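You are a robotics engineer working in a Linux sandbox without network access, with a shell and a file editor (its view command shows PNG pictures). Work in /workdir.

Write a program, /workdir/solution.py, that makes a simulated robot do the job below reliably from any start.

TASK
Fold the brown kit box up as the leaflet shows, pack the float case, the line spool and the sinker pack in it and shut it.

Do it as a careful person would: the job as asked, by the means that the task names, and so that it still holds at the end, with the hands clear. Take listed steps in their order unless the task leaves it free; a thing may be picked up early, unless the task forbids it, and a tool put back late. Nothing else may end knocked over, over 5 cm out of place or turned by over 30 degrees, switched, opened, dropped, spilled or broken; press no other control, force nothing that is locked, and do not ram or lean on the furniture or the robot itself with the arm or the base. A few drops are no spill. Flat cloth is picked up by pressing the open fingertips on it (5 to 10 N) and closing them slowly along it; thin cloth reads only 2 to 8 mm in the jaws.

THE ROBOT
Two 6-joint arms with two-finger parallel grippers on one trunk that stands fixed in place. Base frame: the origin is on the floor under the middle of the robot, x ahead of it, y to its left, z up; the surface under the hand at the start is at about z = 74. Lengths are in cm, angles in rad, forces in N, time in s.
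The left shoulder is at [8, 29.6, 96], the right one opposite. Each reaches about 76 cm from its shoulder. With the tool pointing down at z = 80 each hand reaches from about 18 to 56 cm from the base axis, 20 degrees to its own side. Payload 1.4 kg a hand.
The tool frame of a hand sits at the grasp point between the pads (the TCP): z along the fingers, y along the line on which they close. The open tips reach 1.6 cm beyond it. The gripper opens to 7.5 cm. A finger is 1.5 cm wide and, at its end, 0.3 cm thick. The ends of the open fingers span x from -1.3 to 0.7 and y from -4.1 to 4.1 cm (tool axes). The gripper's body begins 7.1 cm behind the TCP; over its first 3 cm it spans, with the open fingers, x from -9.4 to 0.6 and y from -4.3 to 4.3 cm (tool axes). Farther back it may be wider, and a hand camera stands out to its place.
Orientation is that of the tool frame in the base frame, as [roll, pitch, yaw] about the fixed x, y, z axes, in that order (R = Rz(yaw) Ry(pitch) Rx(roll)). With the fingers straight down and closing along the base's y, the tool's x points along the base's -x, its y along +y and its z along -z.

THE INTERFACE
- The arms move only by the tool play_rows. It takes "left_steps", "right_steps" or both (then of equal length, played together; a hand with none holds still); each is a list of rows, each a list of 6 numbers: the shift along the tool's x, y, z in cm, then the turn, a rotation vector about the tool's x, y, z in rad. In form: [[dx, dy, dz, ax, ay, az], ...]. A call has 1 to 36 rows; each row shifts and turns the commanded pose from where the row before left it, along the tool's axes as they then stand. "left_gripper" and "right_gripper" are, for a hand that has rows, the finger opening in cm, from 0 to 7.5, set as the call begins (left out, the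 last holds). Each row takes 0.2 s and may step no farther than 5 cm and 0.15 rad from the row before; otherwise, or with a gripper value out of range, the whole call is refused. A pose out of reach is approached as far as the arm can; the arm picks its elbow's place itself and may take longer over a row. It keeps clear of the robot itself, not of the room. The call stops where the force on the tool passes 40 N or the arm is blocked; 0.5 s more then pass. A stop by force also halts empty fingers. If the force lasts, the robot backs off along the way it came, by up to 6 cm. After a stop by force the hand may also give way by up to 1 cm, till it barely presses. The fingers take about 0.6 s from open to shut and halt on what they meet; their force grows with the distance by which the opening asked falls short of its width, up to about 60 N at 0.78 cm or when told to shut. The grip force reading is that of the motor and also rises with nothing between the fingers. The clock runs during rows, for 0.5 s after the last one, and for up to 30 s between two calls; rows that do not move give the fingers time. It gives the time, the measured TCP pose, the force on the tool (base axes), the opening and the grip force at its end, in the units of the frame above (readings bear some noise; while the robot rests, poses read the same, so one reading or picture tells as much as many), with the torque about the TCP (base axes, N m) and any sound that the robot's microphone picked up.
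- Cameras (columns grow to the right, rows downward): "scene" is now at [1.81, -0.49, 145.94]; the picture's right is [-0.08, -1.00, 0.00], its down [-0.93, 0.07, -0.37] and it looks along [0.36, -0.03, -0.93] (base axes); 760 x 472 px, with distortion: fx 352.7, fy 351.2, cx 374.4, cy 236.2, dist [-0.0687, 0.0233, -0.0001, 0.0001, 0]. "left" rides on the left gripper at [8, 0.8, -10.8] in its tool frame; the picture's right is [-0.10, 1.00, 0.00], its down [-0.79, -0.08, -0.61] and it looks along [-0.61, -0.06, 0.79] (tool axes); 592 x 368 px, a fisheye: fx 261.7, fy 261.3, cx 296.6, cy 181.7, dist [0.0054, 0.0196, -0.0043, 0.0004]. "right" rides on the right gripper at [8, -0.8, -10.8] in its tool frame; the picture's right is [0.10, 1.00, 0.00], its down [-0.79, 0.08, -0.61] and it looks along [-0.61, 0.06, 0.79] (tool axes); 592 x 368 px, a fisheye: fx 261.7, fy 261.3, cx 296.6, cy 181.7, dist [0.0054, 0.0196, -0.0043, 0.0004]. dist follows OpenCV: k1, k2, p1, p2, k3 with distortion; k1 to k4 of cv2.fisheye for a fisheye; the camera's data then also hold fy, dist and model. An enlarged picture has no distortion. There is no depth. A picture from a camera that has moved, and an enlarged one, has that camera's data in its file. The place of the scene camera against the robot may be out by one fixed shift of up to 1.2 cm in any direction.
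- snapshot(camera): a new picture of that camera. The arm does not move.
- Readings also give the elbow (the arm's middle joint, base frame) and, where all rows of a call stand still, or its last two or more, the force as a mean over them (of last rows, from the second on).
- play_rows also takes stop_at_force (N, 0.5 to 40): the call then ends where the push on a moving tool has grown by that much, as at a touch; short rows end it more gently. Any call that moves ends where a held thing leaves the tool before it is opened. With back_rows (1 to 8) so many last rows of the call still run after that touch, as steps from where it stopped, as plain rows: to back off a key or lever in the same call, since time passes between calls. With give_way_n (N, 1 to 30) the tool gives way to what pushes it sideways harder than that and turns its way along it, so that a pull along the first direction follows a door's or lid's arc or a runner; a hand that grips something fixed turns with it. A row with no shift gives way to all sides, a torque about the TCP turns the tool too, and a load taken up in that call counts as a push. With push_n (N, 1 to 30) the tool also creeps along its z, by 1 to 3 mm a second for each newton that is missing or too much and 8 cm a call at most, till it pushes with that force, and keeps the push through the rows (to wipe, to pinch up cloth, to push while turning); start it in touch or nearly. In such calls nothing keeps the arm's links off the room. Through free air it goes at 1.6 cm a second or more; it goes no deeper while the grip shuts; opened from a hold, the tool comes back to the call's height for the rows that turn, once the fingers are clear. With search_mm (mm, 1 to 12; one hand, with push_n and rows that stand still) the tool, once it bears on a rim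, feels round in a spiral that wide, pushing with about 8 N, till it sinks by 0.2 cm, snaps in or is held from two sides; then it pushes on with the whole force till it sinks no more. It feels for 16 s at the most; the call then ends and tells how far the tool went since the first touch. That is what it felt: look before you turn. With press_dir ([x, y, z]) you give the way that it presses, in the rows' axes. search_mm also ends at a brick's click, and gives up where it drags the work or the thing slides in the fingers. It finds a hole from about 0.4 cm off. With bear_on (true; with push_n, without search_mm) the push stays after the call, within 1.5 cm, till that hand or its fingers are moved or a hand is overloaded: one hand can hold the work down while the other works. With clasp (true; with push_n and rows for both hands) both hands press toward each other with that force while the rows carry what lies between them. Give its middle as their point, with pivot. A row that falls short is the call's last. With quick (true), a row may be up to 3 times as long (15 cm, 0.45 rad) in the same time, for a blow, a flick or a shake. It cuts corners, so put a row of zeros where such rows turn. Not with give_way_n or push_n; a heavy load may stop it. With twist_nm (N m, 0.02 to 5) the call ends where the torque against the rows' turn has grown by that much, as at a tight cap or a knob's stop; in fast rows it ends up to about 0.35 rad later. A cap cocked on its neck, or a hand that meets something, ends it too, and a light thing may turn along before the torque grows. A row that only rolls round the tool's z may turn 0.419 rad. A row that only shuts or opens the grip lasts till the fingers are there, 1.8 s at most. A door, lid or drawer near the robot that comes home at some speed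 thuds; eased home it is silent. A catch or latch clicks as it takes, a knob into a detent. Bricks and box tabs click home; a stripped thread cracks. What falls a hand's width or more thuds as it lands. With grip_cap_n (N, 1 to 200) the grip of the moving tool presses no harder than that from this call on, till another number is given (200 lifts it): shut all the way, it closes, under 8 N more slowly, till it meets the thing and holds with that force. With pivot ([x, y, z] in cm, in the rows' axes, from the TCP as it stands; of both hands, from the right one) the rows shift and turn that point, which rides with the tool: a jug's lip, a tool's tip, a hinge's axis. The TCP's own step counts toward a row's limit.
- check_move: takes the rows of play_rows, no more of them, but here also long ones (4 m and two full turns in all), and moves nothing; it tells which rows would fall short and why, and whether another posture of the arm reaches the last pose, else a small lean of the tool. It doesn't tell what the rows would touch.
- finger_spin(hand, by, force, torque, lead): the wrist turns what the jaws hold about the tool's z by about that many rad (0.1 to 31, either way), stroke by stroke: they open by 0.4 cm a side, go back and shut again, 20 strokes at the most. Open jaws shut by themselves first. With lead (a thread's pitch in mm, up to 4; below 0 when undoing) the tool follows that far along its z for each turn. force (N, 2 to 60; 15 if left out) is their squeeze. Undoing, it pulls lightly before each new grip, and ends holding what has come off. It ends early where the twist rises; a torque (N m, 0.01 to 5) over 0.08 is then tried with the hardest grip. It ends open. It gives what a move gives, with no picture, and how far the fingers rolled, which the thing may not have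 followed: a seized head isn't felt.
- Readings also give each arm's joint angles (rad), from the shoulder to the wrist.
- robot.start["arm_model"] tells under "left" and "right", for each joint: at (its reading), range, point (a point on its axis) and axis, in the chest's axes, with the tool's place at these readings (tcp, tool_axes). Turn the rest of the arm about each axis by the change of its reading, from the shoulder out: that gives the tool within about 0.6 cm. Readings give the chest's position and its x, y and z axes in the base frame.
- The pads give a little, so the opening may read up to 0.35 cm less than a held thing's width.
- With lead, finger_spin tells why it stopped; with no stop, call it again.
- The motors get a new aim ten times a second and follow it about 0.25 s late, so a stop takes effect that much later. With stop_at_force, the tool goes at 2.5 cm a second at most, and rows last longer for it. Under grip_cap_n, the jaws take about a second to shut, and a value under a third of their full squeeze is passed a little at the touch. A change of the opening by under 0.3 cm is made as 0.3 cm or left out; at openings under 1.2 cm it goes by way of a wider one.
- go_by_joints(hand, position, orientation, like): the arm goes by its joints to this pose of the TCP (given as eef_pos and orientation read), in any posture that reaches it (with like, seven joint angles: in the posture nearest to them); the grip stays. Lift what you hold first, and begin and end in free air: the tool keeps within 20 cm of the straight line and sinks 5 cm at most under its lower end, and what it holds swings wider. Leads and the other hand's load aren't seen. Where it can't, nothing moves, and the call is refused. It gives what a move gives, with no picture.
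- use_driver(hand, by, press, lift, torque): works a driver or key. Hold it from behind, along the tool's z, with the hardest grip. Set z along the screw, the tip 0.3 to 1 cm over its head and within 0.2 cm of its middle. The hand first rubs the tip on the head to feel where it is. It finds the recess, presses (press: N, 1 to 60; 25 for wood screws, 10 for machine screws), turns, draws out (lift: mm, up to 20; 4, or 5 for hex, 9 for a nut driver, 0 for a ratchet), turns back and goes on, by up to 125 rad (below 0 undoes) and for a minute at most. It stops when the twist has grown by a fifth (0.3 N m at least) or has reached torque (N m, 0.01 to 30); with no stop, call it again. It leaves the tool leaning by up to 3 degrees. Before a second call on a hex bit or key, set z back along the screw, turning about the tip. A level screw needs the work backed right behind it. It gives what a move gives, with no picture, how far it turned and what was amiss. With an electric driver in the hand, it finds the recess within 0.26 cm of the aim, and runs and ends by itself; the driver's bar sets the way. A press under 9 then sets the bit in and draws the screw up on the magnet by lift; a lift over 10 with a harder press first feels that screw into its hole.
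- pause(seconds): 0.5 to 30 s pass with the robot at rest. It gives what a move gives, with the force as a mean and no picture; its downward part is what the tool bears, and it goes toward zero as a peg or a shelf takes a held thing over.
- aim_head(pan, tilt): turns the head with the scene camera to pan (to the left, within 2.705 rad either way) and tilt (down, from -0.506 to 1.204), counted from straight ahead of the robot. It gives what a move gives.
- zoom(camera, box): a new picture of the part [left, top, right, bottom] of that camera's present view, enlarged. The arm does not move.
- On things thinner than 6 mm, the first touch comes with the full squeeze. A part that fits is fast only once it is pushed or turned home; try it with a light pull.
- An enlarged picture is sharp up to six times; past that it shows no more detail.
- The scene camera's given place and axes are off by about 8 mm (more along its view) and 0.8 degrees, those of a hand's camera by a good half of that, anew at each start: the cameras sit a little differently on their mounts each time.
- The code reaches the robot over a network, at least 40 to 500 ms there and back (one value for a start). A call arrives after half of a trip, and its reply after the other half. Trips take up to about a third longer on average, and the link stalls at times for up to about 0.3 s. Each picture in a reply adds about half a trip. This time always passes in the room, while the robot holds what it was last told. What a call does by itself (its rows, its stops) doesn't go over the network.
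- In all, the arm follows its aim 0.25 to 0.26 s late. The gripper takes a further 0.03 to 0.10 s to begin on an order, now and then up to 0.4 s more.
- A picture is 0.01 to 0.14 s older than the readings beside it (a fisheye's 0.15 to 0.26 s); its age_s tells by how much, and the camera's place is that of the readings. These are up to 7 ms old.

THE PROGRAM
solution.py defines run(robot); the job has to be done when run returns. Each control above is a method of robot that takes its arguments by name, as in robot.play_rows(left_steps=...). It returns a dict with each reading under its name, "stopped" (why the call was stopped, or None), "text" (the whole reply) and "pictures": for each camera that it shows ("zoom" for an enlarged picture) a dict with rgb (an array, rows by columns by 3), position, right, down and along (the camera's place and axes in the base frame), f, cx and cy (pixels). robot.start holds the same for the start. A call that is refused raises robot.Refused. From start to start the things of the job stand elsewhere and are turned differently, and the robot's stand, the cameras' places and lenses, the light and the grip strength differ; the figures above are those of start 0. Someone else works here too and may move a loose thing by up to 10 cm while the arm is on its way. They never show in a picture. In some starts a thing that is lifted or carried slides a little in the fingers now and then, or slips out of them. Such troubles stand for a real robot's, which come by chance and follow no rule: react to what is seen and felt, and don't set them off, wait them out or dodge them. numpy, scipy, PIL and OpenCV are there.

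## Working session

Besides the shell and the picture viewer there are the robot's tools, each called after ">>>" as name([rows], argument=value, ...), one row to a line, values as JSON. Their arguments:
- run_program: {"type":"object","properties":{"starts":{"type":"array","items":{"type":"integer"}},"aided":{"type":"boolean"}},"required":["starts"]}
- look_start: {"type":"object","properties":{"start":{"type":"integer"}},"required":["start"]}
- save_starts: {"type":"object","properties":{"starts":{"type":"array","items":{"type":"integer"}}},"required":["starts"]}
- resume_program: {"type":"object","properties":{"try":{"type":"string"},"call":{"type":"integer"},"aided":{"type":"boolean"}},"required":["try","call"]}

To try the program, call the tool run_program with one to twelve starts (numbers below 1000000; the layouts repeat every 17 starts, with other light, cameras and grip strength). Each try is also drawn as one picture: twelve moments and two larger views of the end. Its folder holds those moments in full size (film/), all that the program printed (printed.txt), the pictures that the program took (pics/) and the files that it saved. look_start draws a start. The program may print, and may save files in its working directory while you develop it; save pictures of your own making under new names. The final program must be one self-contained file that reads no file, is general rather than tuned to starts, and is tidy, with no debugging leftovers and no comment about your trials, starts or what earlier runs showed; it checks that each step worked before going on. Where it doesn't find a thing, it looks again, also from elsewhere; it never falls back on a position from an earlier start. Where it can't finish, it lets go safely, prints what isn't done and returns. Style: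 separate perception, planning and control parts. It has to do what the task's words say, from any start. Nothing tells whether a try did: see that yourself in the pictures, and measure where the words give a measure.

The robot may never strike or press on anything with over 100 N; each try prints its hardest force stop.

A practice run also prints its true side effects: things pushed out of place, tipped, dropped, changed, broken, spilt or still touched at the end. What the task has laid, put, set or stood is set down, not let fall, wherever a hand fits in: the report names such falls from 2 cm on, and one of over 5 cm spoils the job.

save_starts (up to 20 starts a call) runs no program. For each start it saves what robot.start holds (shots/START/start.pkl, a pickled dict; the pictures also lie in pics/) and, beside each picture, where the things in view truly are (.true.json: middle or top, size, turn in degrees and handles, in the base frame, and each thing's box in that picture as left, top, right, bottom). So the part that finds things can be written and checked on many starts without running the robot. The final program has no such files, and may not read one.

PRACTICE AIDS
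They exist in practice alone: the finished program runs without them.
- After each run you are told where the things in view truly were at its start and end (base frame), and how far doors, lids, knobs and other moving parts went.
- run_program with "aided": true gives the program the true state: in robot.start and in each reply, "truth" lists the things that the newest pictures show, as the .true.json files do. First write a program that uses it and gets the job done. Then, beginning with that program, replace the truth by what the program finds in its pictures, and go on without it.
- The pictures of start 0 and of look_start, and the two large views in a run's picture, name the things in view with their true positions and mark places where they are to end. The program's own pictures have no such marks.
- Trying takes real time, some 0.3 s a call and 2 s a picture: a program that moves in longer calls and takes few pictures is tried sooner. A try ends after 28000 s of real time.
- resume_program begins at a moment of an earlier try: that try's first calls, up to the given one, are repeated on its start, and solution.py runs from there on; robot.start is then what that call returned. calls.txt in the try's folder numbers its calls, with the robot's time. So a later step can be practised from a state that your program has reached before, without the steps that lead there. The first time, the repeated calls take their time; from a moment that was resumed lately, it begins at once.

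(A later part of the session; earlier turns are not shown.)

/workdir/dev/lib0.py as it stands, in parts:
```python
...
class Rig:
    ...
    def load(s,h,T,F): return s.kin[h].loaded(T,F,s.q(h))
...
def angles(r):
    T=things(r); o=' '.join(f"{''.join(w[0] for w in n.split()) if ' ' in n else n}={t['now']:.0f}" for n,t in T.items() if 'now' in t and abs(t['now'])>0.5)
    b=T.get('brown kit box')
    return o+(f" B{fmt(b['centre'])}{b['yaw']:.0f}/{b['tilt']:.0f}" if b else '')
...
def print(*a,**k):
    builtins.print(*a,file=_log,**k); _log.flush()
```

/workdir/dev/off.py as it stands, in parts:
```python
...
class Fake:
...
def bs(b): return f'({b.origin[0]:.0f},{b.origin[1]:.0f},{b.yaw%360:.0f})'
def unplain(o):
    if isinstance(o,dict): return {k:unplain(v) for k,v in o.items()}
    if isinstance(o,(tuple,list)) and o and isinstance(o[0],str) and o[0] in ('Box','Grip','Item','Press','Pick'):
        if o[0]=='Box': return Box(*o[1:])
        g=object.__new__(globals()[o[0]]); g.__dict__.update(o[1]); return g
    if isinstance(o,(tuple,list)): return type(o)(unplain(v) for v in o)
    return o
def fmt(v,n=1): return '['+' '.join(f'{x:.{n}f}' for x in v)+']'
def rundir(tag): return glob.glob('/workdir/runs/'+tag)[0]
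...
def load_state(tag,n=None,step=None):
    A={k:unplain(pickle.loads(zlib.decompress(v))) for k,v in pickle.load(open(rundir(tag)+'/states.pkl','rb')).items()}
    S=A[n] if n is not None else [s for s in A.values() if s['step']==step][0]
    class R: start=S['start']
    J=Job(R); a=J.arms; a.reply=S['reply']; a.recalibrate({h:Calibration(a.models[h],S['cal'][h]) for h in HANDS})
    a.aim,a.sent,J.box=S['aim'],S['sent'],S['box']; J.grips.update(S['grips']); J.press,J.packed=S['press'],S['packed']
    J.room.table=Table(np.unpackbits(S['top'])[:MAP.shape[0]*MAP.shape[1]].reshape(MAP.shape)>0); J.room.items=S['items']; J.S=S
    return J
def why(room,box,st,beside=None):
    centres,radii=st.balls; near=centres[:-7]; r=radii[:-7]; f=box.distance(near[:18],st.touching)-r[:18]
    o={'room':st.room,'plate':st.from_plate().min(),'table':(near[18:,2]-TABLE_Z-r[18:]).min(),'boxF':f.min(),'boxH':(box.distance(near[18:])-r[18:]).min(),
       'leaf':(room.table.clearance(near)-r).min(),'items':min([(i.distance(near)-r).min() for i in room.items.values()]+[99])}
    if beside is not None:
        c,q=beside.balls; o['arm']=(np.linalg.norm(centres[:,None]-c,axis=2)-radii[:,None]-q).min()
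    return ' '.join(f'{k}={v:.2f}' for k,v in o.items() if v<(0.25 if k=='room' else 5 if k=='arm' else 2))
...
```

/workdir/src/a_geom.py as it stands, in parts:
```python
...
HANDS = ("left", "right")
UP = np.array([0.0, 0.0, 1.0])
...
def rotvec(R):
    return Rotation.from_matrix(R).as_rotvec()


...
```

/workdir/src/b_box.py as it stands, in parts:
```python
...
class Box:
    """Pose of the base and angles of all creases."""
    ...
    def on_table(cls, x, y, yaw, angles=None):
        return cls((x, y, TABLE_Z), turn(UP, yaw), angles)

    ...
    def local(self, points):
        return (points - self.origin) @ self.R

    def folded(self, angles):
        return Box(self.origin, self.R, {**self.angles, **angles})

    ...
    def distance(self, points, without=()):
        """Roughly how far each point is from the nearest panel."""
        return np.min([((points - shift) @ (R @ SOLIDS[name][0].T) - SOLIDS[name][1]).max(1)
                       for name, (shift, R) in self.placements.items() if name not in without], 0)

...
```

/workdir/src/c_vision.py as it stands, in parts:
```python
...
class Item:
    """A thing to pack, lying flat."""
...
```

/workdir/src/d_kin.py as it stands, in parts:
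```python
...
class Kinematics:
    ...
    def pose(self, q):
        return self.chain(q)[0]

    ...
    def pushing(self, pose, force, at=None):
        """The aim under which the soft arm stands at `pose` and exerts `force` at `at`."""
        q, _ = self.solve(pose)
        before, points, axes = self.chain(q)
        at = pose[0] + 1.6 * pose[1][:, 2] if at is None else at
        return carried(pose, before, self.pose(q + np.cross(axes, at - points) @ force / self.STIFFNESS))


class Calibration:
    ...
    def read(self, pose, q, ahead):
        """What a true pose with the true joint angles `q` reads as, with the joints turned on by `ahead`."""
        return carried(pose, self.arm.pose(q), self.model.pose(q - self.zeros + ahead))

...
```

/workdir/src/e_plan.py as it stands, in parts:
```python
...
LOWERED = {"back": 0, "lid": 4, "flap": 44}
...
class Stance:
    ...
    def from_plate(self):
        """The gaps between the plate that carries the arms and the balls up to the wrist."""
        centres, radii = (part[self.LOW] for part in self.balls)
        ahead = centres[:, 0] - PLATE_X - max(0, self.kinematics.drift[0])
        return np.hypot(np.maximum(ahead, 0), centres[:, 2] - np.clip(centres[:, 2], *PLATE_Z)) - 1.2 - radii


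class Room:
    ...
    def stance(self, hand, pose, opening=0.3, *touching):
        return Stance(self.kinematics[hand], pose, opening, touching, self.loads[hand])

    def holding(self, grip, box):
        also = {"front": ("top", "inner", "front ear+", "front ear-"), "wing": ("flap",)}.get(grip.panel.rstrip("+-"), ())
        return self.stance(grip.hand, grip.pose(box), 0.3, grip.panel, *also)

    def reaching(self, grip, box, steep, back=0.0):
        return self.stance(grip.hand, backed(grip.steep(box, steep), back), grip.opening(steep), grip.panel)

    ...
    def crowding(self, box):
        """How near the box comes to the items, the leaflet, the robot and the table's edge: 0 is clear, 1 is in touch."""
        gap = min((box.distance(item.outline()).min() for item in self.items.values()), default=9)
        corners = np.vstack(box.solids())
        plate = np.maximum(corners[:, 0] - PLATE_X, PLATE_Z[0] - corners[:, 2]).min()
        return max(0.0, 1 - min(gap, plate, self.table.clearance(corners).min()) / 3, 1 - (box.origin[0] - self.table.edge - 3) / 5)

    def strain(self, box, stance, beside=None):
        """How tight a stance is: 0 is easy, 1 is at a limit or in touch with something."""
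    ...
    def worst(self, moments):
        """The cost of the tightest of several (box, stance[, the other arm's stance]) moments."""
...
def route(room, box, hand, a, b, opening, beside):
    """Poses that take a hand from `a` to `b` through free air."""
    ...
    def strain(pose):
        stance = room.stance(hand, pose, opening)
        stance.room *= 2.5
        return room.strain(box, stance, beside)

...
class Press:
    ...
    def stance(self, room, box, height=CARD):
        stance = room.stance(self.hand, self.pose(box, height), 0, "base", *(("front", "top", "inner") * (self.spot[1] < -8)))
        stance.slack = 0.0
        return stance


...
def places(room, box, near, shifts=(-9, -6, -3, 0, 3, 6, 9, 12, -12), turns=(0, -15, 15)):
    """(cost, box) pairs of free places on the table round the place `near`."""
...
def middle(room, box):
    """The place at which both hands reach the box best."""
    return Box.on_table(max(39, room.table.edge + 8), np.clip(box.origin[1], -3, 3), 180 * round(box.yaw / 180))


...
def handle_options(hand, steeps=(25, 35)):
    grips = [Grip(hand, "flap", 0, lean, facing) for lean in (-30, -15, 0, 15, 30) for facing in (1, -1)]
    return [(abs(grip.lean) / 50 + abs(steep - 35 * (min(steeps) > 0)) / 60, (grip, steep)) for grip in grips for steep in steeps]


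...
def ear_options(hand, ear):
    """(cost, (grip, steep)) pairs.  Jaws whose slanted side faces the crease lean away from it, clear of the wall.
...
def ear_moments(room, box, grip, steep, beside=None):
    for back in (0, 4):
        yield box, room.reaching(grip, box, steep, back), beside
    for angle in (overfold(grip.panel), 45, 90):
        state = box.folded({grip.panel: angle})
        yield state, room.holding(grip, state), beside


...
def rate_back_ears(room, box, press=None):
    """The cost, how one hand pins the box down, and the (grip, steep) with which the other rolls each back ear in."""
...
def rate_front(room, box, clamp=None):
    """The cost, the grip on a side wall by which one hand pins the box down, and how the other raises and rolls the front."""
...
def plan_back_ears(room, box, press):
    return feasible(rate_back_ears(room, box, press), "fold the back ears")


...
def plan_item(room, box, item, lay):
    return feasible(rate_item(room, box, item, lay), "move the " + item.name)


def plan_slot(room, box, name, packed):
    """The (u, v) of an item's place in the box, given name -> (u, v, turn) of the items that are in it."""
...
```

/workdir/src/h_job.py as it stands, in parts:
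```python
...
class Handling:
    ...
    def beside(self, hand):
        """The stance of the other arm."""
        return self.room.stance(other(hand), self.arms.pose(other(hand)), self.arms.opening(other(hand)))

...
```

View /workdir/runs/081_start108/film.png

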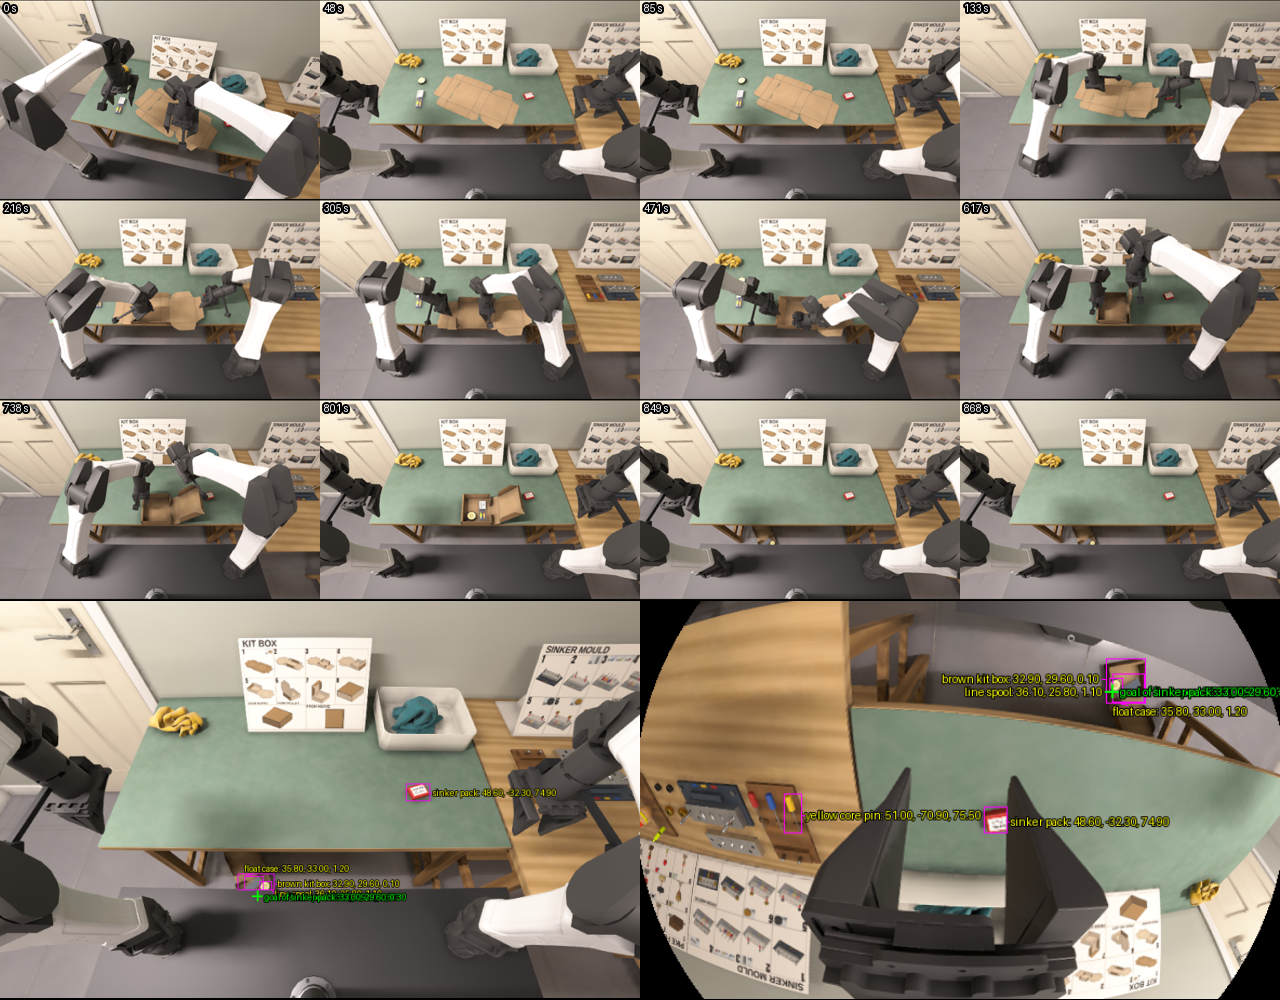

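```bash
cd /workdir && cat > tmp/t.py <<'P'
exec(open('/workdir/dev/off.py').read())
A={k:unplain(pickle.loads(zlib.decompress(v))) for k,v in pickle.load(open(rundir('081_start108')+'/states.pkl','rb')).items()}
print([k for k in A if k>435])
J=load_state('081_start108',step=18); room=J.room; box=J.box
print(room.table.edge, room.table.back, bs(box), box.angles, J.packed)
name='sinker pack'
lay=functools.partial(in_box,name,plan_slot(room,box,name,J.packed))
item=room.items[name]=Item(name,48.5,-32.2,108)
pick,turned=plan_item(room,box,item,lay); print(pick.hand,pick.roll,pick.lean,turned)
room.loads[pick.hand]=pick.load(room.items.pop(name))
a=pick.pose(item,4); b=pick.pose(lay(box,turned),7)
path=route(room,box,pick.hand,a,b,4.3,J.beside(pick.hand))
last=a
for p in path:
    st=room.stance(pick.hand,p,4.3)
    c,r=st.balls
    print(fmt(box.local(p[0])),fmt(st.joints,2),f'{np.degrees(np.linalg.norm(rotvec(p[1]@last[1].T))):.0f}',why(room,box,st),f'all={(box.distance(c)-r).min():.1f}',(box.distance(c)-r).argmin(),len(r)); last=p
P
python3 tmp/t.py; cat src/d_kin.py | sed -n 1,75p
```

```text
[443]
30.5 74.5 (38,0,180) {'front': np.float64(89.33980658346754), 'top': np.float64(79.99708335315341), 'inner': np.float64(100.0), 'back': np.float64(30.9120115995995), 'lid': np.float64(18.270378549557254), 'flap': np.float64(72.22854258805954), 'side+': np.float64(90.30151662257605), 'wing+': np.float64(95.0031805269902), 'front ear+': np.float64(90.0), 'back ear+': np.float64(91.6), 'side-': np.float64(90.04108798264005), 'wing-': np.float64(94.52123317178619), 'front ear-': np.float64(90.0), 'back ear-': np.float64(91.66939791383024)} {'float case': (np.float64(0.1414134844579633), np.float64(3.494399766577815), np.float64(180.0)), 'line spool': (np.float64(3.4476695303580533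), np.float64(-3.0006003743732), np.float64(179.9525951410937))}
right 0 15 270
[-10.6 33.6 9.1] [-0.08 0.79 1.31 1.14 1.33 -1.97] 0 room=0.08 all=3.3 17 77
[-10.9 34.3 12.0] [-0.09 0.77 1.22 1.25 1.33 -1.99] 0 room=0.06 all=5.2 14 77
[-11.9 31.9 12.2] [-0.05 0.73 1.28 1.15 1.28 -1.95] 5 room=0.11 all=3.9 14 77
[-12.8 29.5 12.6] [-0.02 0.69 1.34 1.05 1.24 -1.90] 5 room=0.15 all=3.0 5 77
[-13.5 27.0 13.1] [0.02 0.65 1.40 0.96 1.19 -1.86] 5 room=0.19 all=2.0 2 77
[-14.0 24.4 13.8] [0.06 0.61 1.46 0.86 1.15 -1.82] 5 room=0.24 boxF=1.31 all=1.3 5 77
[-14.2 21.8 14.5] [0.10 0.57 1.52 0.76 1.10 -1.77] 5 boxF=1.58 all=1.6 7 77
[-14.3 19.2 15.4] [0.14 0.53 1.59 0.66 1.05 -1.73] 5 boxF=1.79 all=1.8 7 77
[-14.0 16.6 16.3] [0.18 0.49 1.65 0.56 1.01 -1.69] 5 boxF=1.78 boxH=1.80 all=1.8 4 77
[-13.5 14.0 17.4] [0.21 0.45 1.71 0.46 0.96 -1.64] 5  all=2.1 60 77
[-12.8 11.5 18.5] [0.25 0.40 1.77 0.36 0.92 -1.60] 5  all=3.0 6 77
[-11.8 9.1 19.7] [0.29 0.36 1.83 0.26 0.87 -1.55] 5  all=3.6 62 77
[-11.5 7.4 18.1] [0.34 0.43 1.73 0.35 0.93 -1.46] 7  all=3.7 62 77
[-11.1 5.7 16.6] [0.40 0.50 1.63 0.44 1.00 -1.37] 7  all=2.5 62 77
[-10.3 4.0 15.2] [0.45 0.57 1.54 0.53 1.06 -1.28] 7 boxH=1.53 all=1.5 62 77
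[-9.3 2.5 13.9] [0.51 0.64 1.44 0.63 1.12 -1.19] 7 boxH=1.89 all=1.9 62 77
[-8.1 1.1 12.6] [0.56 0.71 1.34 0.72 1.19 -1.10] 7  all=3.1 62 77
[-6.7 -0.3 11.4] [0.62 0.78 1.24 0.81 1.25 -1.01] 6  all=3.2 20 77
[-5.2 -1.4 10.4] [0.67 0.86 1.15 0.90 1.31 -0.92] 6  all=2.5 18 77
[-3.5 -2.5 9.4] [0.72 0.93 1.05 0.99 1.37 -0.83] 6 boxH=1.51 all=1.5 36 77

# ======================================================================================
# Planning: kinematics
# ======================================================================================

class Kinematics:
    """One arm: a base joint, three parallel pitch joints, a wrist yaw and a roll."""

    JOINTS = [0, 1, 3, 4, 5, 6]
    STIFFNESS = vec(80, 80, 80, 10, 10, 10) * 100     # N cm / rad

    def __init__(self, start, hand):
        model, chest = start["arm_model"][hand], np.array(start["chest axes"]).T
        origin = np.array(start["chest position"])
        self.limits, self.mount = np.array(model["range"])[self.JOINTS], (np.zeros(3), np.eye(3))
        self.points = np.array(model["point"])[self.JOINTS] @ chest.T + origin
        self.axes = np.array([unit(chest @ a) for a in np.array(model["axis"])[self.JOINTS]])
        self.tool = (chest @ model["tcp"] + origin,
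                     Rotation.from_matrix(chest @ np.array(model["tool_axes"]).T).as_matrix())
        self.tool, self.points, self.axes = self.chain(-np.array(model["at"])[self.JOINTS])
        self.wrist = self.points[4] + self.axes[4] * (self.axes[4] @ (self.points[5] - self.points[4]))
        ahead = unit(cross(self.axes[1], UP))
        self.plane = np.column_stack([ahead, cross(UP, ahead), UP])
        self.in_plane = [complex(*((p - self.points[0]) @ self.plane)[[2, 0]]) for p in (*self.points[1:4], self.wrist)]

    def chain(self, q):
        """Tool pose, and a point and the direction of each joint's axis."""
        (t, R), points, axes = self.mount, np.zeros((6, 3)), np.zeros((6, 3))
        for i in range(6):
            points[i], axes[i] = R @ self.points[i] + t, R @ self.axes[i]
            step = rot(axes[i] * q[i])
            R, t = step @ R, step @ (t - points[i]) + points[i]
        return (R @ self.tool[0] + t, R @ self.tool[1]), points, axes

    @property
    def drift(self):
        """How far the arm's foot stands from where the robot takes it to be."""
        return self.mount[0] + self.mount[1] @ self.points[0] - self.points[0]

    def pose(self, q):
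        return self.chain(q)[0]

    def solve(self, pose):
        """Elbow-up joint angles of a tool pose, and their least distance from a limit (rad; 12 cm of stretch count as 1)."""
        D = self.mount[1].T @ pose[1] @ self.tool[1].T
        wrist = (pose[0] - self.mount[0]) @ self.mount[1] + D @ (self.wrist - self.tool[0]) - self.points[0]
        F = self.plane
        x, y, z = wrist @ F
        heading = np.arctan2(y, x)
        M = rot(-UP * heading) @ F.T @ D @ F
        s = np.sign(self.axes[4] @ F[:, 0])
        yaw = np.arccos(np.clip(M[1, 1], -1, 1))
        pitch, roll = np.arctan2(s * M[0, 1], s * M[2, 1]), np.arctan2(s * M[1, 0], -s * M[1, 2])
        shoulder, elbow, joint, centre = self.in_plane
        upper, fore = elbow - shoulder, joint - elbow
        span = complex(z, np.hypot(x, y)) - (centre - joint) * np.exp(1j * pitch) - shoulder
        cosine = (abs(span) ** 2 - abs(upper) ** 2 - abs(fore) ** 2) / (2 * abs(upper) * abs(fore))
        bend = np.arccos(np.clip(cosine, -1, 1))
        q2 = bend - np.angle(fore / upper)
        q1 = np.angle(span / (upper + fore * np.exp(1j * q2)))
        q = vec(heading * np.sign(self.axes[0] @ UP), q1, q2, pitch - q1 - q2, yaw, roll)
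        q = (q + np.pi) % (2 * np.pi) - np.pi
        room = min((q - self.limits[:, 0]).min(), (self.limits[:, 1] - q).min())
        return q, min(room, (abs(upper) + abs(fore) - 0.3 - abs(span)) / 12)

    def pushing(self, pose, force, at=None):
        """The aim under which the soft arm stands at `pose` and exerts `force` at `at`."""
        q, _ = self.solve(pose)
        before, points, axes = self.chain(q)
        at = pose[0] + 1.6 * pose[1][:, 2] if at is None else at
        return carried(pose, before, self.pose(q + np.cross(axes, at - points) @ force / self.STIFFNESS))


class Calibration:
    """An arm's errors: the zeros of its joints, the shift and turn of its camera, and the shift and tilt of its mount.
```

```bash
cd /workdir && awk '/== 6/{f=1} f' runs/081_start105/log.txt | head -24 | cut -c1-200; grep -m3 -o "left hand out of reach.*" runs/081_start105/printed.txt runs/081_start105/calls.txt | cut -c1-400; cat > tmp/t.py <<'P'
exec(open('/workdir/dev/off.py').read())
J=load_state('081_start105',step=7); room=J.room; box=J.box
print(room.table.edge, room.table.back, bs(box), J.arms.kinematics['left'].drift)
press,ways=plan_back_ears(room,box,None); print(press.R.round(2))
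K=J.arms.kinematics['left']
for f in (0,10,22):
    p=K.pushing(press.pose(box),-f*UP,press.pose(box)[0]+press.R@press.on_tool); st=room.stance('left',p,0,'base','front','top','inner'); c,r=st.balls; g=st.from_plate(); i=g.argmin()
    print(f,fmt(p[0]),fmt(st.joints,2),f'{g[i]:.2f}',i,fmt(c[i]),r[i], 'motor',fmt(c[-10]),'wrist',fmt(c[-9]),'elbow',fmt(c[-4]))
print('102')
J=load_state('081_start102',step=7); room=J.room; box=J.box
print(room.table.edge, room.table.back, bs(box), {k:round(v) for k,v in box.angles.items()}, {k:fmt(i.centre) for k,i in room.items.items()})
for ear in ('back ear+','back ear-'):
    for c,(g,s) in ear_options('right',ear):
        ms=list(ear_moments(room,box,g,s)); w=[room.strain(*m) for m in ms]; i=int(np.argmax(w))
        if max(w)<1.2: print(ear,g.lean,g.facing,s,fmt(w,2),why(room,*ms[i]))
for c,(g,s) in handle_options('right'):
    ms=[(box,room.reaching(g,box,s,b)) for b in (4,0)]; w=[room.strain(*m) for m in ms]; i=int(np.argmax(w))
    if max(w)<1.5: print('flap',g.lean,g.facing,s,fmt(w,2),why(room,*ms[i]))
J=load_state('081_start102',step=6); room=J.room; box=J.box.folded(LOWERED); handle=J.grips['right']
print(handle.lean,handle.facing, bs(box))
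out=[]
for c,place in places(room, box, middle(room, box), (-6, -3, 0, 3, 6, 9), (0, -15, 15, -30, 30)):
    a=room.worst([(place, room.holding(handle, place))])
    if a<9:
        b=rate_back_ears(room, place.folded({"lid": 13, "flap": 20}))[0]
        f=rate_front(room, place.folded({"back ear+": 90, "back ear-": 90}))[0] if b<9 else 9
        out.append((c+a+b+f,bs(place),fmt([c,a,b,f],2)))
print(len(out),*sorted(out)[:8],sep='\n')
P
python3 tmp/t.py
```

```text
== 6 set the box down #134 290s (39.3,0.1,180) F=1 B=-2 L=9 fl=39 s+=81 w+=1 fe+=84 be+=-1 s-=84 fe-=85 be-=-1 B[39.3 0.3]179/1
  #135 299s r4[0.0 30.1 3.7] F[-3 1 -2] w0.2/56  B[39.1 0.3]194
  #136 300s r2[0.1 30.5 3.8] F[-3 2 -1] w0.2/56 L=11 fl=30 B[39.1 0.3]195/1
  #137 302s r1[0.0 30.5 3.7] F[-1 1 -0] w4.0/0 L=12 fl=20
  #138 303s r3[1.1 34.2 6.4] F[-2 0 -0] w4.0/0 
 look #141 mis8 err [0.1 -0.1 -0.0][-0 -0 0]  | prior [0.2 0.1 -0.0][-1 -0 0] 
== 7 fold back ear+ #141 303s (39.0,0.4,195) F=1 B=-2 L=12 fl=20 s+=81 w+=1 fe+=84 be+=-1 s-=84 fe-=85 be-=-1 B[39.1 0.3]195/1
  #142 308s l9[-0.1 -11.2 7.3] F[0 -0 -0] w0.0/43 
 look #145 mis0 err [0.2 -0.1 -0.0][-0 -0 0]  | prior [0.1 -0.1 -0.0][-1 -0 0] 
  #146 311s l5[-0.3 -11.5 1.0] F[-0 -0 -0] w0.0/43 
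  #147 313s l5[0.4 -12.3 0.2] F[2 -3 -9] w0.0/43  B[39.1 0.3]195
!! 147 left hand out of reach, approached as far as the arm can: row 4 (row 4: the arm would meet the robot's body; s [2 -2 9] [-0 -1 0]
trouble: left hand out of reach
  #148 314s r1[1.0 34.1 6.8] F[-1 0 0] w4.5/0 
  #149 315s r2[1.8 36.2 8.7] F[-1 1 0] w4.5/0 
  #150 316s l1[0.5 -12.4 0.1] F[0 -2 -9] w0.0/44 
!! 150 left hand out of reach, approached as far as the arm can: row 1 (row 1: the arm would meet the robot's body; s [1 -1 9] [-2 -0 0]
  #151 317s l19[0.4 -12.4 0.1] F[2 -2 -9] w0.0/43 
!! 151 left hand out of reach, approached as far as the arm can: row 1 (row 1: the arm would meet the robot's body; s [3 -2 9] [-0 1 0]
  #152 320s r12[25.1 37.4 24.5] F[2 -0 -1] w4.5/0 
 look #155 mis0 err [0.1 -0.3 0.0][0 -0 0]  | prior [0.1 -0.1 0.0][0 0 0] L-6
  item #156 float  0.39 False true [44.1 27.2 74.9] 6.0
  item #157 float  0.49 False true [44.1 27.2 74.9] 6.0
  item #157 line s 0.80 True [57.7 24.6] 0 true [57.7 24.4 74.8] -104.0
25.5 69.5 (39,0,195) [ 0.21 -0.26  0.07]
[[-0.84  0.    0.54]
 [-0.35  0.77 -0.54]
 [-0.41 -0.64 -0.64]]
0 [35.7 12.3 75.7] [0.28 0.58 2.67 -0.90 1.18 0.66] 2.92 42 [23.1 15.4 79.4] 2.0 motor [33.0 22.0 91.1] wrist [25.3 24.2 93.4] elbow [21.7 25.0 118.3]
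10 [32.0 14.5 72.2] [0.28 0.62 2.69 -0.76 1.25 0.63] 0.20 42 [20.1 16.7 78.1] 2.0 motor [31.8 22.4 88.8] wrist [24.6 24.4 92.6] elbow [22.5 24.7 117.8]
22 [26.7 17.4 69.0] [0.28 0.67 2.72 -0.60 1.32 0.60] -1.36 43 [18.1 19.8 79.4] 1.3 motor [29.9 23.0 86.3] wrist [23.8 24.7 91.8] elbow [23.5 24.4 117.0]
102
18.5 59.5 (33,3,180) {'front': 1, 'top': 0, 'inner': 1, 'back': -2, 'lid': 12, 'flap': 21, 'side+': 77, 'wing+': 2, 'front ear+': 84, 'back ear+': -1, 'side-': 84, 'wing-': 1, 'front ear-': 84, 'back ear-': 0} {'float case': '[36.1 37.4 74.9]', 'line spool': '[49.2 39.2 74.8]', 'sinker pack': '[33.6 -31.9 74.9]'}
back ear+ -15.0 1.0 25 [0.61 0.43 0.61 0.73 0.85] plate=0.30
back ear- 20.0 1.0 0 [0.00 0.00 0.57 0.00 0.00] room=0.09 boxF=0.58
back ear- 20.0 1.0 25 [0.00 0.00 0.57 0.00 0.00] room=0.09 boxF=0.58
flap -15 1 25 [0.00 1.20] items=-0.40
flap -15 1 35 [0.00 1.16] items=-0.31
flap 0 1 25 [0.00 1.20] items=-0.40
flap 0 1 35 [0.00 1.15] items=-0.30
flap 15 1 25 [0.39 1.20] items=-0.40
flap 15 1 35 [0.36 1.16] items=-0.31
15 1 (36,6,180)
30
(np.float64(4.249181546502548), '(33,3,180)', '[0.64 0.26 1.99 1.36]')
(np.float64(7.511410593725106), '(33,3,195)', '[0.92 0.15 1.53 4.91]')
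(np.float64(18.14142135623731), '(36,6,180)', '[0.14 0.00 9.00 9.00]')
(np.float64(18.2), '(39,9,180)', '[0.20 0.00 9.00 9.00]')
(np.float64(18.201033369700113), '(39,6,180)', '[0.20 0.00 9.00 9.00]')
(np.float64(18.22360679774998), '(36,9,180)', '[0.22 0.00 9.00 9.00]')
(np.float64(18.22360679774998), '(42,9,180)', '[0.22 0.00 9.00 9.00]')
(np.float64(18.3709394147647), '(33,6,180)', '[0.22 0.15 9.00 9.00]')
```

View /workdir/runs/081_start105/film.png

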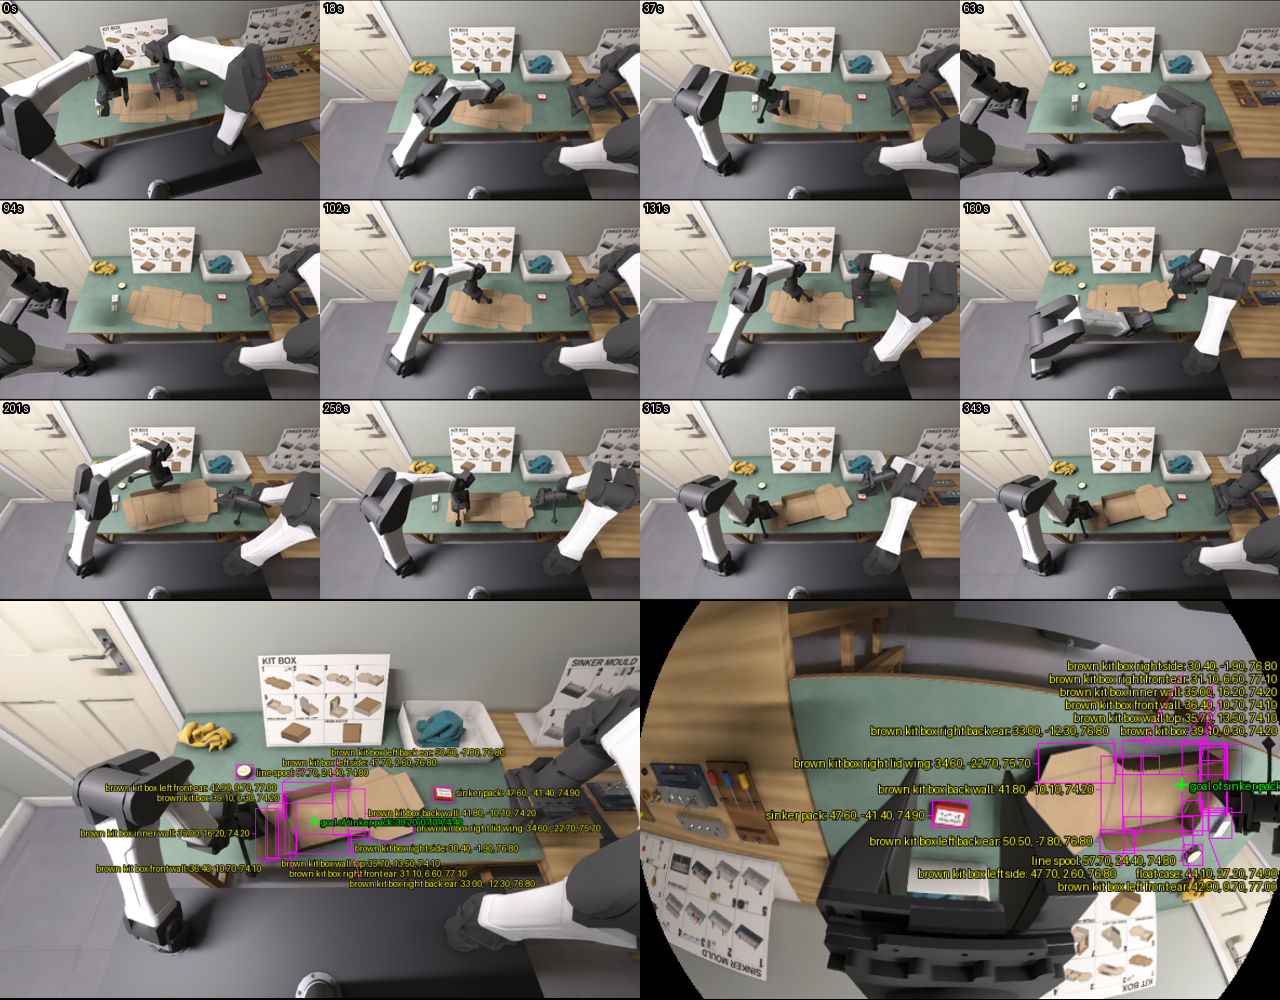

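```bash
cd /workdir && cat > tmp/t.py <<'P'
exec(open('/workdir/dev/off.py').read())
J=load_state('081_start102',step=6); room=J.room; box=J.box.folded(LOWERED).folded({"lid": 13, "flap": 20}); print({k:round(v) for k,v in box.angles.items()},[fmt(J.arms.kinematics[h].drift,2) for h in HANDS])
for x,y,yaw in ((33,3,180),(36,6,180),(36,3,180),(39,6,180),(36,6,195),(36,6,165),(39,9,195),(39,9,165)):
    b=Box.on_table(x,y,yaw,box.angles); print(bs(b),f'{room.crowding(b):.2f}')
    for ear in ('back ear+','back ear-'):
        out=[]
        for c,(g,s) in ear_options('right',ear):
            ms=list(ear_moments(room,b,g,s)); w=[room.strain(*m) for m in ms]; i=int(np.argmax(w))
            out.append((max(w),f'   {ear} {g.lean} {g.facing} {s} {fmt(w,2)} {why(room,*ms[i])} q={fmt(ms[i][1].joints,2)}'))
        print(*[o[1] for o in sorted(out)[:2]],sep='\n')
print(J.arms.kinematics['right'].limits.T)
P
python3 tmp/t.py; sed -n 90,135p dev/dbg.py | cut -c1-220; cat dev/x3.py
```

```text
{'front': 1, 'top': 0, 'inner': 1, 'back': 0, 'lid': 13, 'flap': 20, 'side+': 80, 'wing+': 2, 'front ear+': 84, 'back ear+': -1, 'side-': 84, 'wing-': 0, 'front ear-': 84, 'back ear-': 1} ['[1.72 0.53 -0.33]', '[-2.35 -0.10 -0.40]']
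(33,3,180) 0.04
   back ear+ -15.0 1.0 25 [0.25 0.19 0.25 0.37 0.49] plate=1.02 q=[0.70 0.68 1.71 0.84 1.49 0.70]
   back ear+ -15.0 1.0 0 [1.82 1.70 0.25 0.37 0.49] room=-0.16 plate=-0.45 q=[0.63 0.16 2.67 0.03 1.44 2.21]
   back ear- 20.0 1.0 0 [0.00 0.00 0.44 0.00 0.00] room=0.11 boxF=0.58 q=[0.68 1.10 0.89 1.34 1.82 1.84]
   back ear- 20.0 1.0 25 [0.00 0.00 0.44 0.00 0.00] room=0.11 boxF=0.58 q=[0.68 1.10 0.89 1.34 1.82 1.84]
(36,6,180) 0.00
   back ear+ -15.0 1.0 25 [0.00 0.00 0.20 0.00 0.00] boxF=0.60 q=[1.00 1.03 1.10 1.18 1.73 -0.12]
   back ear+ -0.0 1.0 25 [0.11 0.17 0.32 0.13 0.76] plate=0.48 q=[0.79 0.63 1.74 0.66 1.67 0.78]
   back ear- 20.0 1.0 0 [0.00 0.00 2.06 0.00 0.00] room=-0.21 boxF=0.58 q=[0.69 1.43 0.24 1.66 1.82 1.84]
   back ear- 20.0 1.0 25 [0.00 0.00 2.06 0.00 0.00] room=-0.21 boxF=0.58 q=[0.69 1.43 0.24 1.66 1.82 1.84]
(36,3,180) 0.04
   back ear+ -15.0 1.0 25 [0.00 0.00 0.20 0.00 0.00] boxF=0.60 q=[0.96 0.92 1.31 1.08 1.74 -0.15]
   back ear+ -0.0 1.0 25 [0.00 0.00 0.32 0.13 0.76] plate=0.48 q=[0.73 0.57 1.85 0.60 1.67 0.73]
   back ear- 20.0 1.0 0 [0.00 0.00 1.35 0.00 0.00] room=-0.07 boxF=0.58 q=[0.64 1.30 0.50 1.52 1.83 1.80]
   back ear- 20.0 1.0 25 [0.00 0.00 1.35 0.00 0.00] room=-0.07 boxF=0.58 q=[0.64 1.30 0.50 1.52 1.83 1.80]
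(39,6,180) 0.00
   back ear+ -15.0 1.0 25 [0.00 0.00 0.20 0.00 0.00] room=0.19 boxF=0.60 q=[0.95 1.11 0.94 1.25 1.74 -0.17]
   back ear+ -0.0 1.0 25 [0.00 0.00 0.32 0.00 0.00] boxF=0.36 q=[0.93 0.80 1.47 0.77 1.69 -0.22]
   back ear- 20.0 1.0 0 [0.30 0.55 2.68 0.00 0.00] room=-0.34 boxF=0.58 q=[0.65 1.44 0.24 1.64 1.83 1.81]
   back ear- 20.0 1.0 25 [0.00 0.00 2.68 0.00 0.00] room=-0.34 boxF=0.58 q=[0.65 1.44 0.24 1.64 1.83 1.81]
(36,6,195) 0.47
   back ear+ -15.0 1.0 0 [0.00 0.00 0.20 0.00 0.00] boxF=0.60 q=[0.99 0.92 1.30 1.04 1.77 -0.39]
   back ear+ -15.0 1.0 25 [0.00 0.00 0.20 0.00 0.00] boxF=0.60 q=[0.99 0.92 1.30 1.04 1.77 -0.39]
   back ear- 20.0 1.0 0 [1.26 1.66 2.25 0.00 0.00] room=-0.25 boxF=0.58 q=[0.72 1.43 0.24 1.59 1.85 1.61]
   back ear- 20.0 1.0 25 [0.00 0.01 2.25 0.00 0.00] room=-0.25 boxF=0.58 q=[0.72 1.43 0.24 1.59 1.85 1.61]
(36,6,165) 0.25
   back ear+ -15.0 1.0 25 [1.49 1.42 0.49 0.00 0.00] room=-0.10 plate=1.51 q=[0.74 0.33 2.36 0.23 1.48 2.14]
   back ear+ -0.0 1.0 25 [2.15 2.24 0.80 0.51 1.51] room=-0.25 plate=0.56 q=[0.89 0.28 2.13 0.67 1.71 2.29]
   back ear- 20.0 1.0 0 [0.00 0.00 1.98 0.00 0.00] room=-0.20 boxF=0.58 q=[0.67 1.35 0.39 1.64 1.77 2.08]
   back ear- 20.0 1.0 25 [0.00 0.00 1.98 0.00 0.00] room=-0.20 boxF=0.58 q=[0.67 1.35 0.39 1.64 1.77 2.08]
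(39,9,195) 0.58
   back ear+ -15.0 1.0 0 [0.00 0.00 0.20 0.00 0.00] room=0.22 boxF=0.60 q=[0.97 1.12 0.92 1.21 1.77 -0.41]
   back ear+ -15.0 1.0 25 [0.00 0.00 0.20 0.00 0.00] room=0.22 boxF=0.60 q=[0.97 1.12 0.92 1.21 1.77 -0.41]
   back ear- 20.0 1.0 0 [2.90 3.22 4.00 0.79 0.71] room=-0.60 boxF=0.58 q=[0.72 1.44 0.24 1.58 1.85 1.61]
   back ear- 20.0 1.0 25 [1.53 1.65 4.00 0.79 0.71] room=-0.60 boxF=0.58 q=[0.72 1.44 0.24 1.58 1.85 1.61]
(39,9,165) 0.00
   back ear+ -15.0 1.0 25 [1.51 1.46 2.00 0.00 0.00] room=-0.20 boxF=0.60 q=[0.98 1.46 0.24 1.65 1.69 0.12]
   back ear+ -0.0 1.0 25 [2.10 2.18 0.32 0.11 0.01] room=-0.24 q=[0.88 0.42 1.93 0.72 1.71 2.28]
   back ear- 20.0 1.0 0 [0.00 0.00 2.81 0.00 0.00] room=-0.36 boxF=0.58 q=[0.68 1.44 0.24 1.71 1.77 2.09]
   back ear- 20.0 1.0 25 [0.00 0.00 2.81 0.00 0.00] room=-0.36 boxF=0.58 q=[0.68 1.44 0.24 1.71 1.77 2.09]
[[-2.58 -1.54  0.04 -1.62  0.04 -2.07]
 [ 3.02  2.06  3.06  1.45  3.11  2.05]]
def restore(J,S):
    A=J.arms; A.reply=S['reply']
    A.recalibrate({h:Calibration(A.models[h],S['cal'][h]) for h in HANDS})
    A.aim,A.sent,A.heading,J.box=S['aim'],S['sent'],S['heading'],S['box'] or NO_BOX; J.grips.update(S['grips'])
    J.room.table=Table(np.unpackbits(S['top'])[:MAP.shape[0]*MAP.shape[1]].reshape(MAP.shape)>0); J.room.items=S['items']; J.room.loads=S['loads']
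    J.press,J.packed,J.eyes.casts,J.eyes.scene_error=S['press'],S['packed'],S['casts'],S['scene']
    truth.box.angles.update(S['angles']); A.clicks=S.get('clicks',2*(S['step']>10)); J.packed={k:(*v,0)[:3] for k,v in J.packed.items()}
S0=unplain(pickle.loads(zlib.decompress(STATE[1]))) if STATE else None
STATE_START=S0 and S0['start']
def box_error(b,t):
    d=t.local(b.origin); w=np.degrees(rotvec(t.R.T@b.R))
    return f'{fmt(d)}{fmt(w,0)} '+' '.join(f'{ABBR[k]}{b.angles[k]-t.angles[k]:+.0f}' for k in CREASES if abs(b.angles[k]-t.angles[k])>3.5)
_follow=follow_box
def follow_box(views,top,box,doubt,holds,tolerance):
    R=JOB.arms.robot; t=Box(truth.box.origin,truth.box.R,truth.box.angles)
    LOOKS.append(plain(dict(n=R.n,views=views,box=box,doubt=doubt,holds=holds,truth=t if R.aided else None,top=np.packbits(top))))
    pickle.dump(LOOKS,open('looks.pkl','wb'))
    b=_follow(views,top,box,doubt,holds,tolerance); m=Evidence(views[0][0],top).misfit(b)
    print(f' look #{R.n} mis{m:.0f}',*(['err',box_error(b,t),'| prior',box_error(box,t)[:30]] if R.aided else [bs(b),'moved',box_error(b,box)]))
    return b
_note=Seeing.note_item
def note_item(J,view,score,item,*a):
    ok=_note(J,view,score,item,*a); t=truth.items.get(item.name); it=J.room.items.get(item.name)
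    print(f'  item #{J.arms.robot.n} {item.name[:6]} {score:.2f} {ok}',*([fmt(it.centre[:2]),f'{it.yaw:.0f}'] if ok else []),*(['true',fmt(t['centre']),t['yaw']] if t else [])); return ok
Seeing.note_item=note_item
_calibrate=calibrate
def calibrate(kin,sightings,box):
    r=_calibrate(kin,sightings,box); pickle.dump(plain((sightings,box,truth.box)),open('cal.pkl','wb'))
    print(' cal misfits',fmt(r[2]),'err',box_error(r[1],truth.box),*[fmt(np.degrees(r[0][h].zeros)) for h in HANDS]); return r
_attempt=attempt
def attempt(J,step,**k):
    i=J.todo.index(step); save_state(J,i); t0=time.process_time()
    print(f'== {i} {J.names[i]} #{J.arms.robot.n} {J.arms.robot.clock:.0f}s',bs(J.box),*([truth.text(True)] if J.arms.robot.aided else [angles(J.box)]))
    if i>=STOP_AT: raise SystemError('stop')
    return _attempt(J,step,**k)
_Job=Job; STOP_AT=99
class Job(_Job):
    def __init__(J,robot):
        global JOB
        super().__init__(robot); JOB=J
        if S0: restore(J,S0); J.eyes.view('scene')
    def steps(J):
        s=super().steps(); J.names,J.todo=[a for a,_ in s],[b for _,b in s]
        return s[S0['step']:] if S0 else s
    def let_go(J):
        if not (sys.exc_info()[0] is SystemError): super().let_go()
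STOP_AT=3
```

```bash
cd /workdir && for r in 081_start109 081_start110 081_start111 081_start101 077_start35; do echo "--- $r"; grep -B6 -A9 "does not hold the [ls]" runs/$r/log.txt | grep -v "^ look" | cut -c1-125 | grep -v "^==" | head -14; done; echo; grep -B7 -A2 "does not hold the flap" runs/081_start107/log.txt | cut -c1-170
```

```text
--- 081_start109
  item #323 line s 0.48 False true [58.1 31.3 74.8] -105.0
  item #323 sinker 0.81 True [47.8 -36.6] 93 true [47.6 -36.5 74.9] -89.0
  #324 582s l12[-19.6 -28.8 8.1] F[2 0 -0] w7.5/0 
  item #325 line s 0.73 True [58.3 31.8] 0 true [58.1 31.3 74.8] -105.0
  #326 585s l7[-19.1 -28.6 0.6] F[0 1 0] w7.5/0 
  #327 589s l1[-19.1 -28.6 0.4] F[1 -0 -2] w0.0/7 
trouble: the left hand does not hold the line spool
  #328 590s l1[-19.1 -28.6 0.4] F[0 0 -1] w0.0/7 
  #329 591s l3[-17.2 -27.3 4.6] F[2 0 0] w0.0/7 
  #330 594s l13[15.0 -38.8 24.7] F[0 0 -1] w0.0/8 
  item #334 line s 0.02 False true [61.9 37.2 74.8] -106.0
  item #335 line s 0.77 True [61.9 37.2] 0 true [61.9 37.2 74.8] -106.0
  item #335 sinker 0.79 True [47.8 -36.7] 93 true [47.6 -36.5 74.9] -89.0
  item #336 line s 0.77 True [62.2 37.3] 0 true [61.9 37.2 74.8] -106.0
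--- 081_start110
  item #326 line s 0.56 False true [61.7 38.5 74.8] -75.0
  item #326 sinker 0.81 True [51.7 -31.9] 102 true [51.8 -31.8 74.9] -78.0
  #327 599s l14[-23.6 -35.8 8.3] F[-3 -0 0] w7.5/0 
  item #328 line s 0.77 True [62.3 38.3] 0 true [61.7 38.5 74.8] -75.0
  #329 601s l7[-23.9 -34.9 1.7] F[0 0 -4] w7.5/0 
  #330 605s l1[-23.2 -34.7 0.3] F[-0 -1 -0] w0.0/12 
trouble: the left hand does not hold the line spool
  #331 606s l1[-23.2 -34.7 0.3] F[-2 -1 -0] w0.0/12 
  #332 607s l3[-21.3 -34.5 4.4] F[2 0 1] w0.0/12 
  #333 611s l13[15.0 -38.6 24.2] F[0 1 -1] w0.0/12 
  item #337 line s 0.14 False true [65.1 33.5 74.8] -74.0
  item #338 line s 0.81 True [65.4 33.4] 0 true [65.1 33.5 74.8] -74.0
  item #338 sinker 0.83 True [51.7 -31.9] 102 true [51.8 -31.8 74.9] -78.0
  item #339 line s 0.78 True [65.5 33.5] 0 true [65.1 33.5 74.8] -74.0
--- 081_start111
  #599 1126s l4[-12.3 -43.2 4.3] F[0 -1 0] w5.3/22 
  #600 1130s l15[-9.9 -19.0 8.1] F[2 -1 0] w1.7/0 
!! 600 stopped in row 7 (left hand): the held thing left the tool; the commanded pose is now the measured one [2 -1 -0] [-0 -
  #601 1131s r2[12.5 41.5 24.3] F[-1 0 1] w4.0/0 
  #602 1133s l9[3.3 -2.8 7.7] F[0 -0 -1] w0.0/31 
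trouble: the left hand does not hold the line spool
  #606 1136s l1[3.3 -2.8 7.7] F[-0 0 -1] w0.0/31 
  #607 1137s l3[3.4 -3.0 12.1] F[-1 0 1] w0.0/31 
  #608 1141s l14[11.4 -42.6 24.3] F[-0 -0 1] w0.0/31 
  item #613 line s 0.85 True [47.3 25.4] 0 true [47.3 25.3 74.8] -133.0
  item #613 sinker 0.83 True [35.2 -35.6] 3 true [35.1 -35.6 74.9] -179.0
  item #614 line s 0.85 True [47.4 25.5] 0 true [47.3 25.3 74.8] -133.0
  item #614 sinker 0.84 True [35.2 -35.6] 3 true [35.1 -35.6 74.9] -179.0
  #615 1147s l11[-11.9 -25.9 7.2] F[-1 -0 1] w7.5/0 
--- 081_start101
  #47 108s r4[25.6 38.7 4.1] F[-2 1 2] w4.3/22 
  #48 112s r15[24.0 44.1 4.7] F[2 -1 1] w0.8/0 
!! 48 stopped in row 9 (right hand): the held thing left the tool; the commanded pose is now the measured one [1 0 -0] [2 0 -
  #49 114s l2[6.5 -30.9 24.3] F[1 -1 -0] w7.5/0 
  #50 116s r7[23.2 46.7 4.3] F[-1 -0 1] w0.0/0 
trouble: the right hand does not hold the sinker pack
  #54 119s r1[23.2 46.7 4.3] F[-1 0 -0] w0.0/0 
  #55 121s r3[23.0 46.9 8.6] F[-1 0 0] w0.0/0 
  #56 124s r10[48.4 41.3 24.3] F[-0 -1 -0] w0.0/0 
  item #60 float  0.70 True [43.4 42.8] 3 true [43.2 42.5 74.9] 2.0
  item #60 line s 0.82 True [59.1 41.7] 0 true [58.7 41.5 74.8] -101.0
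  item #61 sinker 0.78 True [45.2 -31.0] 51 true [45.3 -31.1 74.9] -128.0
  #62 135s l15[-15.7 6.3 4.2] F[-0 1 1] w0.0/42 
--- 077_start35
  #350 644s l22[-3.5 -3.1 8.4] F[0 1 -0] w5.3/21 
  #354 649s l9[-4.0 -2.9 2.0] F[1 -0 -2] w1.5/0 
!! 354 stopped in row 9 (left hand): the held thing left the tool; the commanded pose is now the measured one [1 -0 2] [1 0 1
  #355 650s r2[14.5 43.5 24.2] F[0 -1 1] w4.0/0 
  #356 651s l1[-4.0 -2.8 1.8] F[-1 2 -7] w0.0/4 
trouble: the left hand does not hold the line spool
  #357 652s l1[-4.0 -2.8 1.9] F[-1 0 -6] w0.0/4 
  #358 653s l3[-3.2 -5.4 4.4] F[2 -0 1] w0.0/4 
  #359 659s l26[15.0 -40.2 24.4] F[1 -0 -1] w0.0/5 
  item #364 line s 0.81 True [43.4 2.7] 0 true [43.3 2.5 75.1] -152.0
  item #364 sinker 0.79 True [53.0 -32.8] 105 true [52.6 -32.9 74.9] -75.0
  item #365 line s 0.81 True [43.5 2.8] 0 true [43.3 2.5 75.1] -152.0
  item #365 sinker 0.79 True [53.0 -32.8] 105 true [52.6 -32.9 74.9] -75.0

  #230 417s r4[9.0 6.5 12.1] F[1 1 -0] w4.0/0 
  #231 418s l2[0.4 -8.0 2.0] F[-3 1 -1] w0.9/55  B[39.1 -2.7]180
  #232 424s r27[1.1 24.0 7.6] F[-0 -1 -2] w7.5/0 
 look #235 mis0 err [-0.1 -0.1 0.0][1 -1 -0] fl+68 | prior [0.1 -0.1 0.0][-0 0 0] fl+90
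  #236 427s r8[0.1 28.1 5.9] F[-0 -1 -0] w7.5/0 
  #237 428s r4[0.1 26.8 5.4] F[-1 -0 -0] w0.0/42 
  #238 429s r1[0.1 26.8 5.5] F[-0 0 0] w0.0/42 
trouble: the right hand does not hold the flap
  #239 430s l1[0.3 -8.0 2.0] F[-0 -0 -1] w4.5/0 I=99
  #240 431s l3[0.3 -7.8 6.5] F[2 -1 0] w4.5/0 
```

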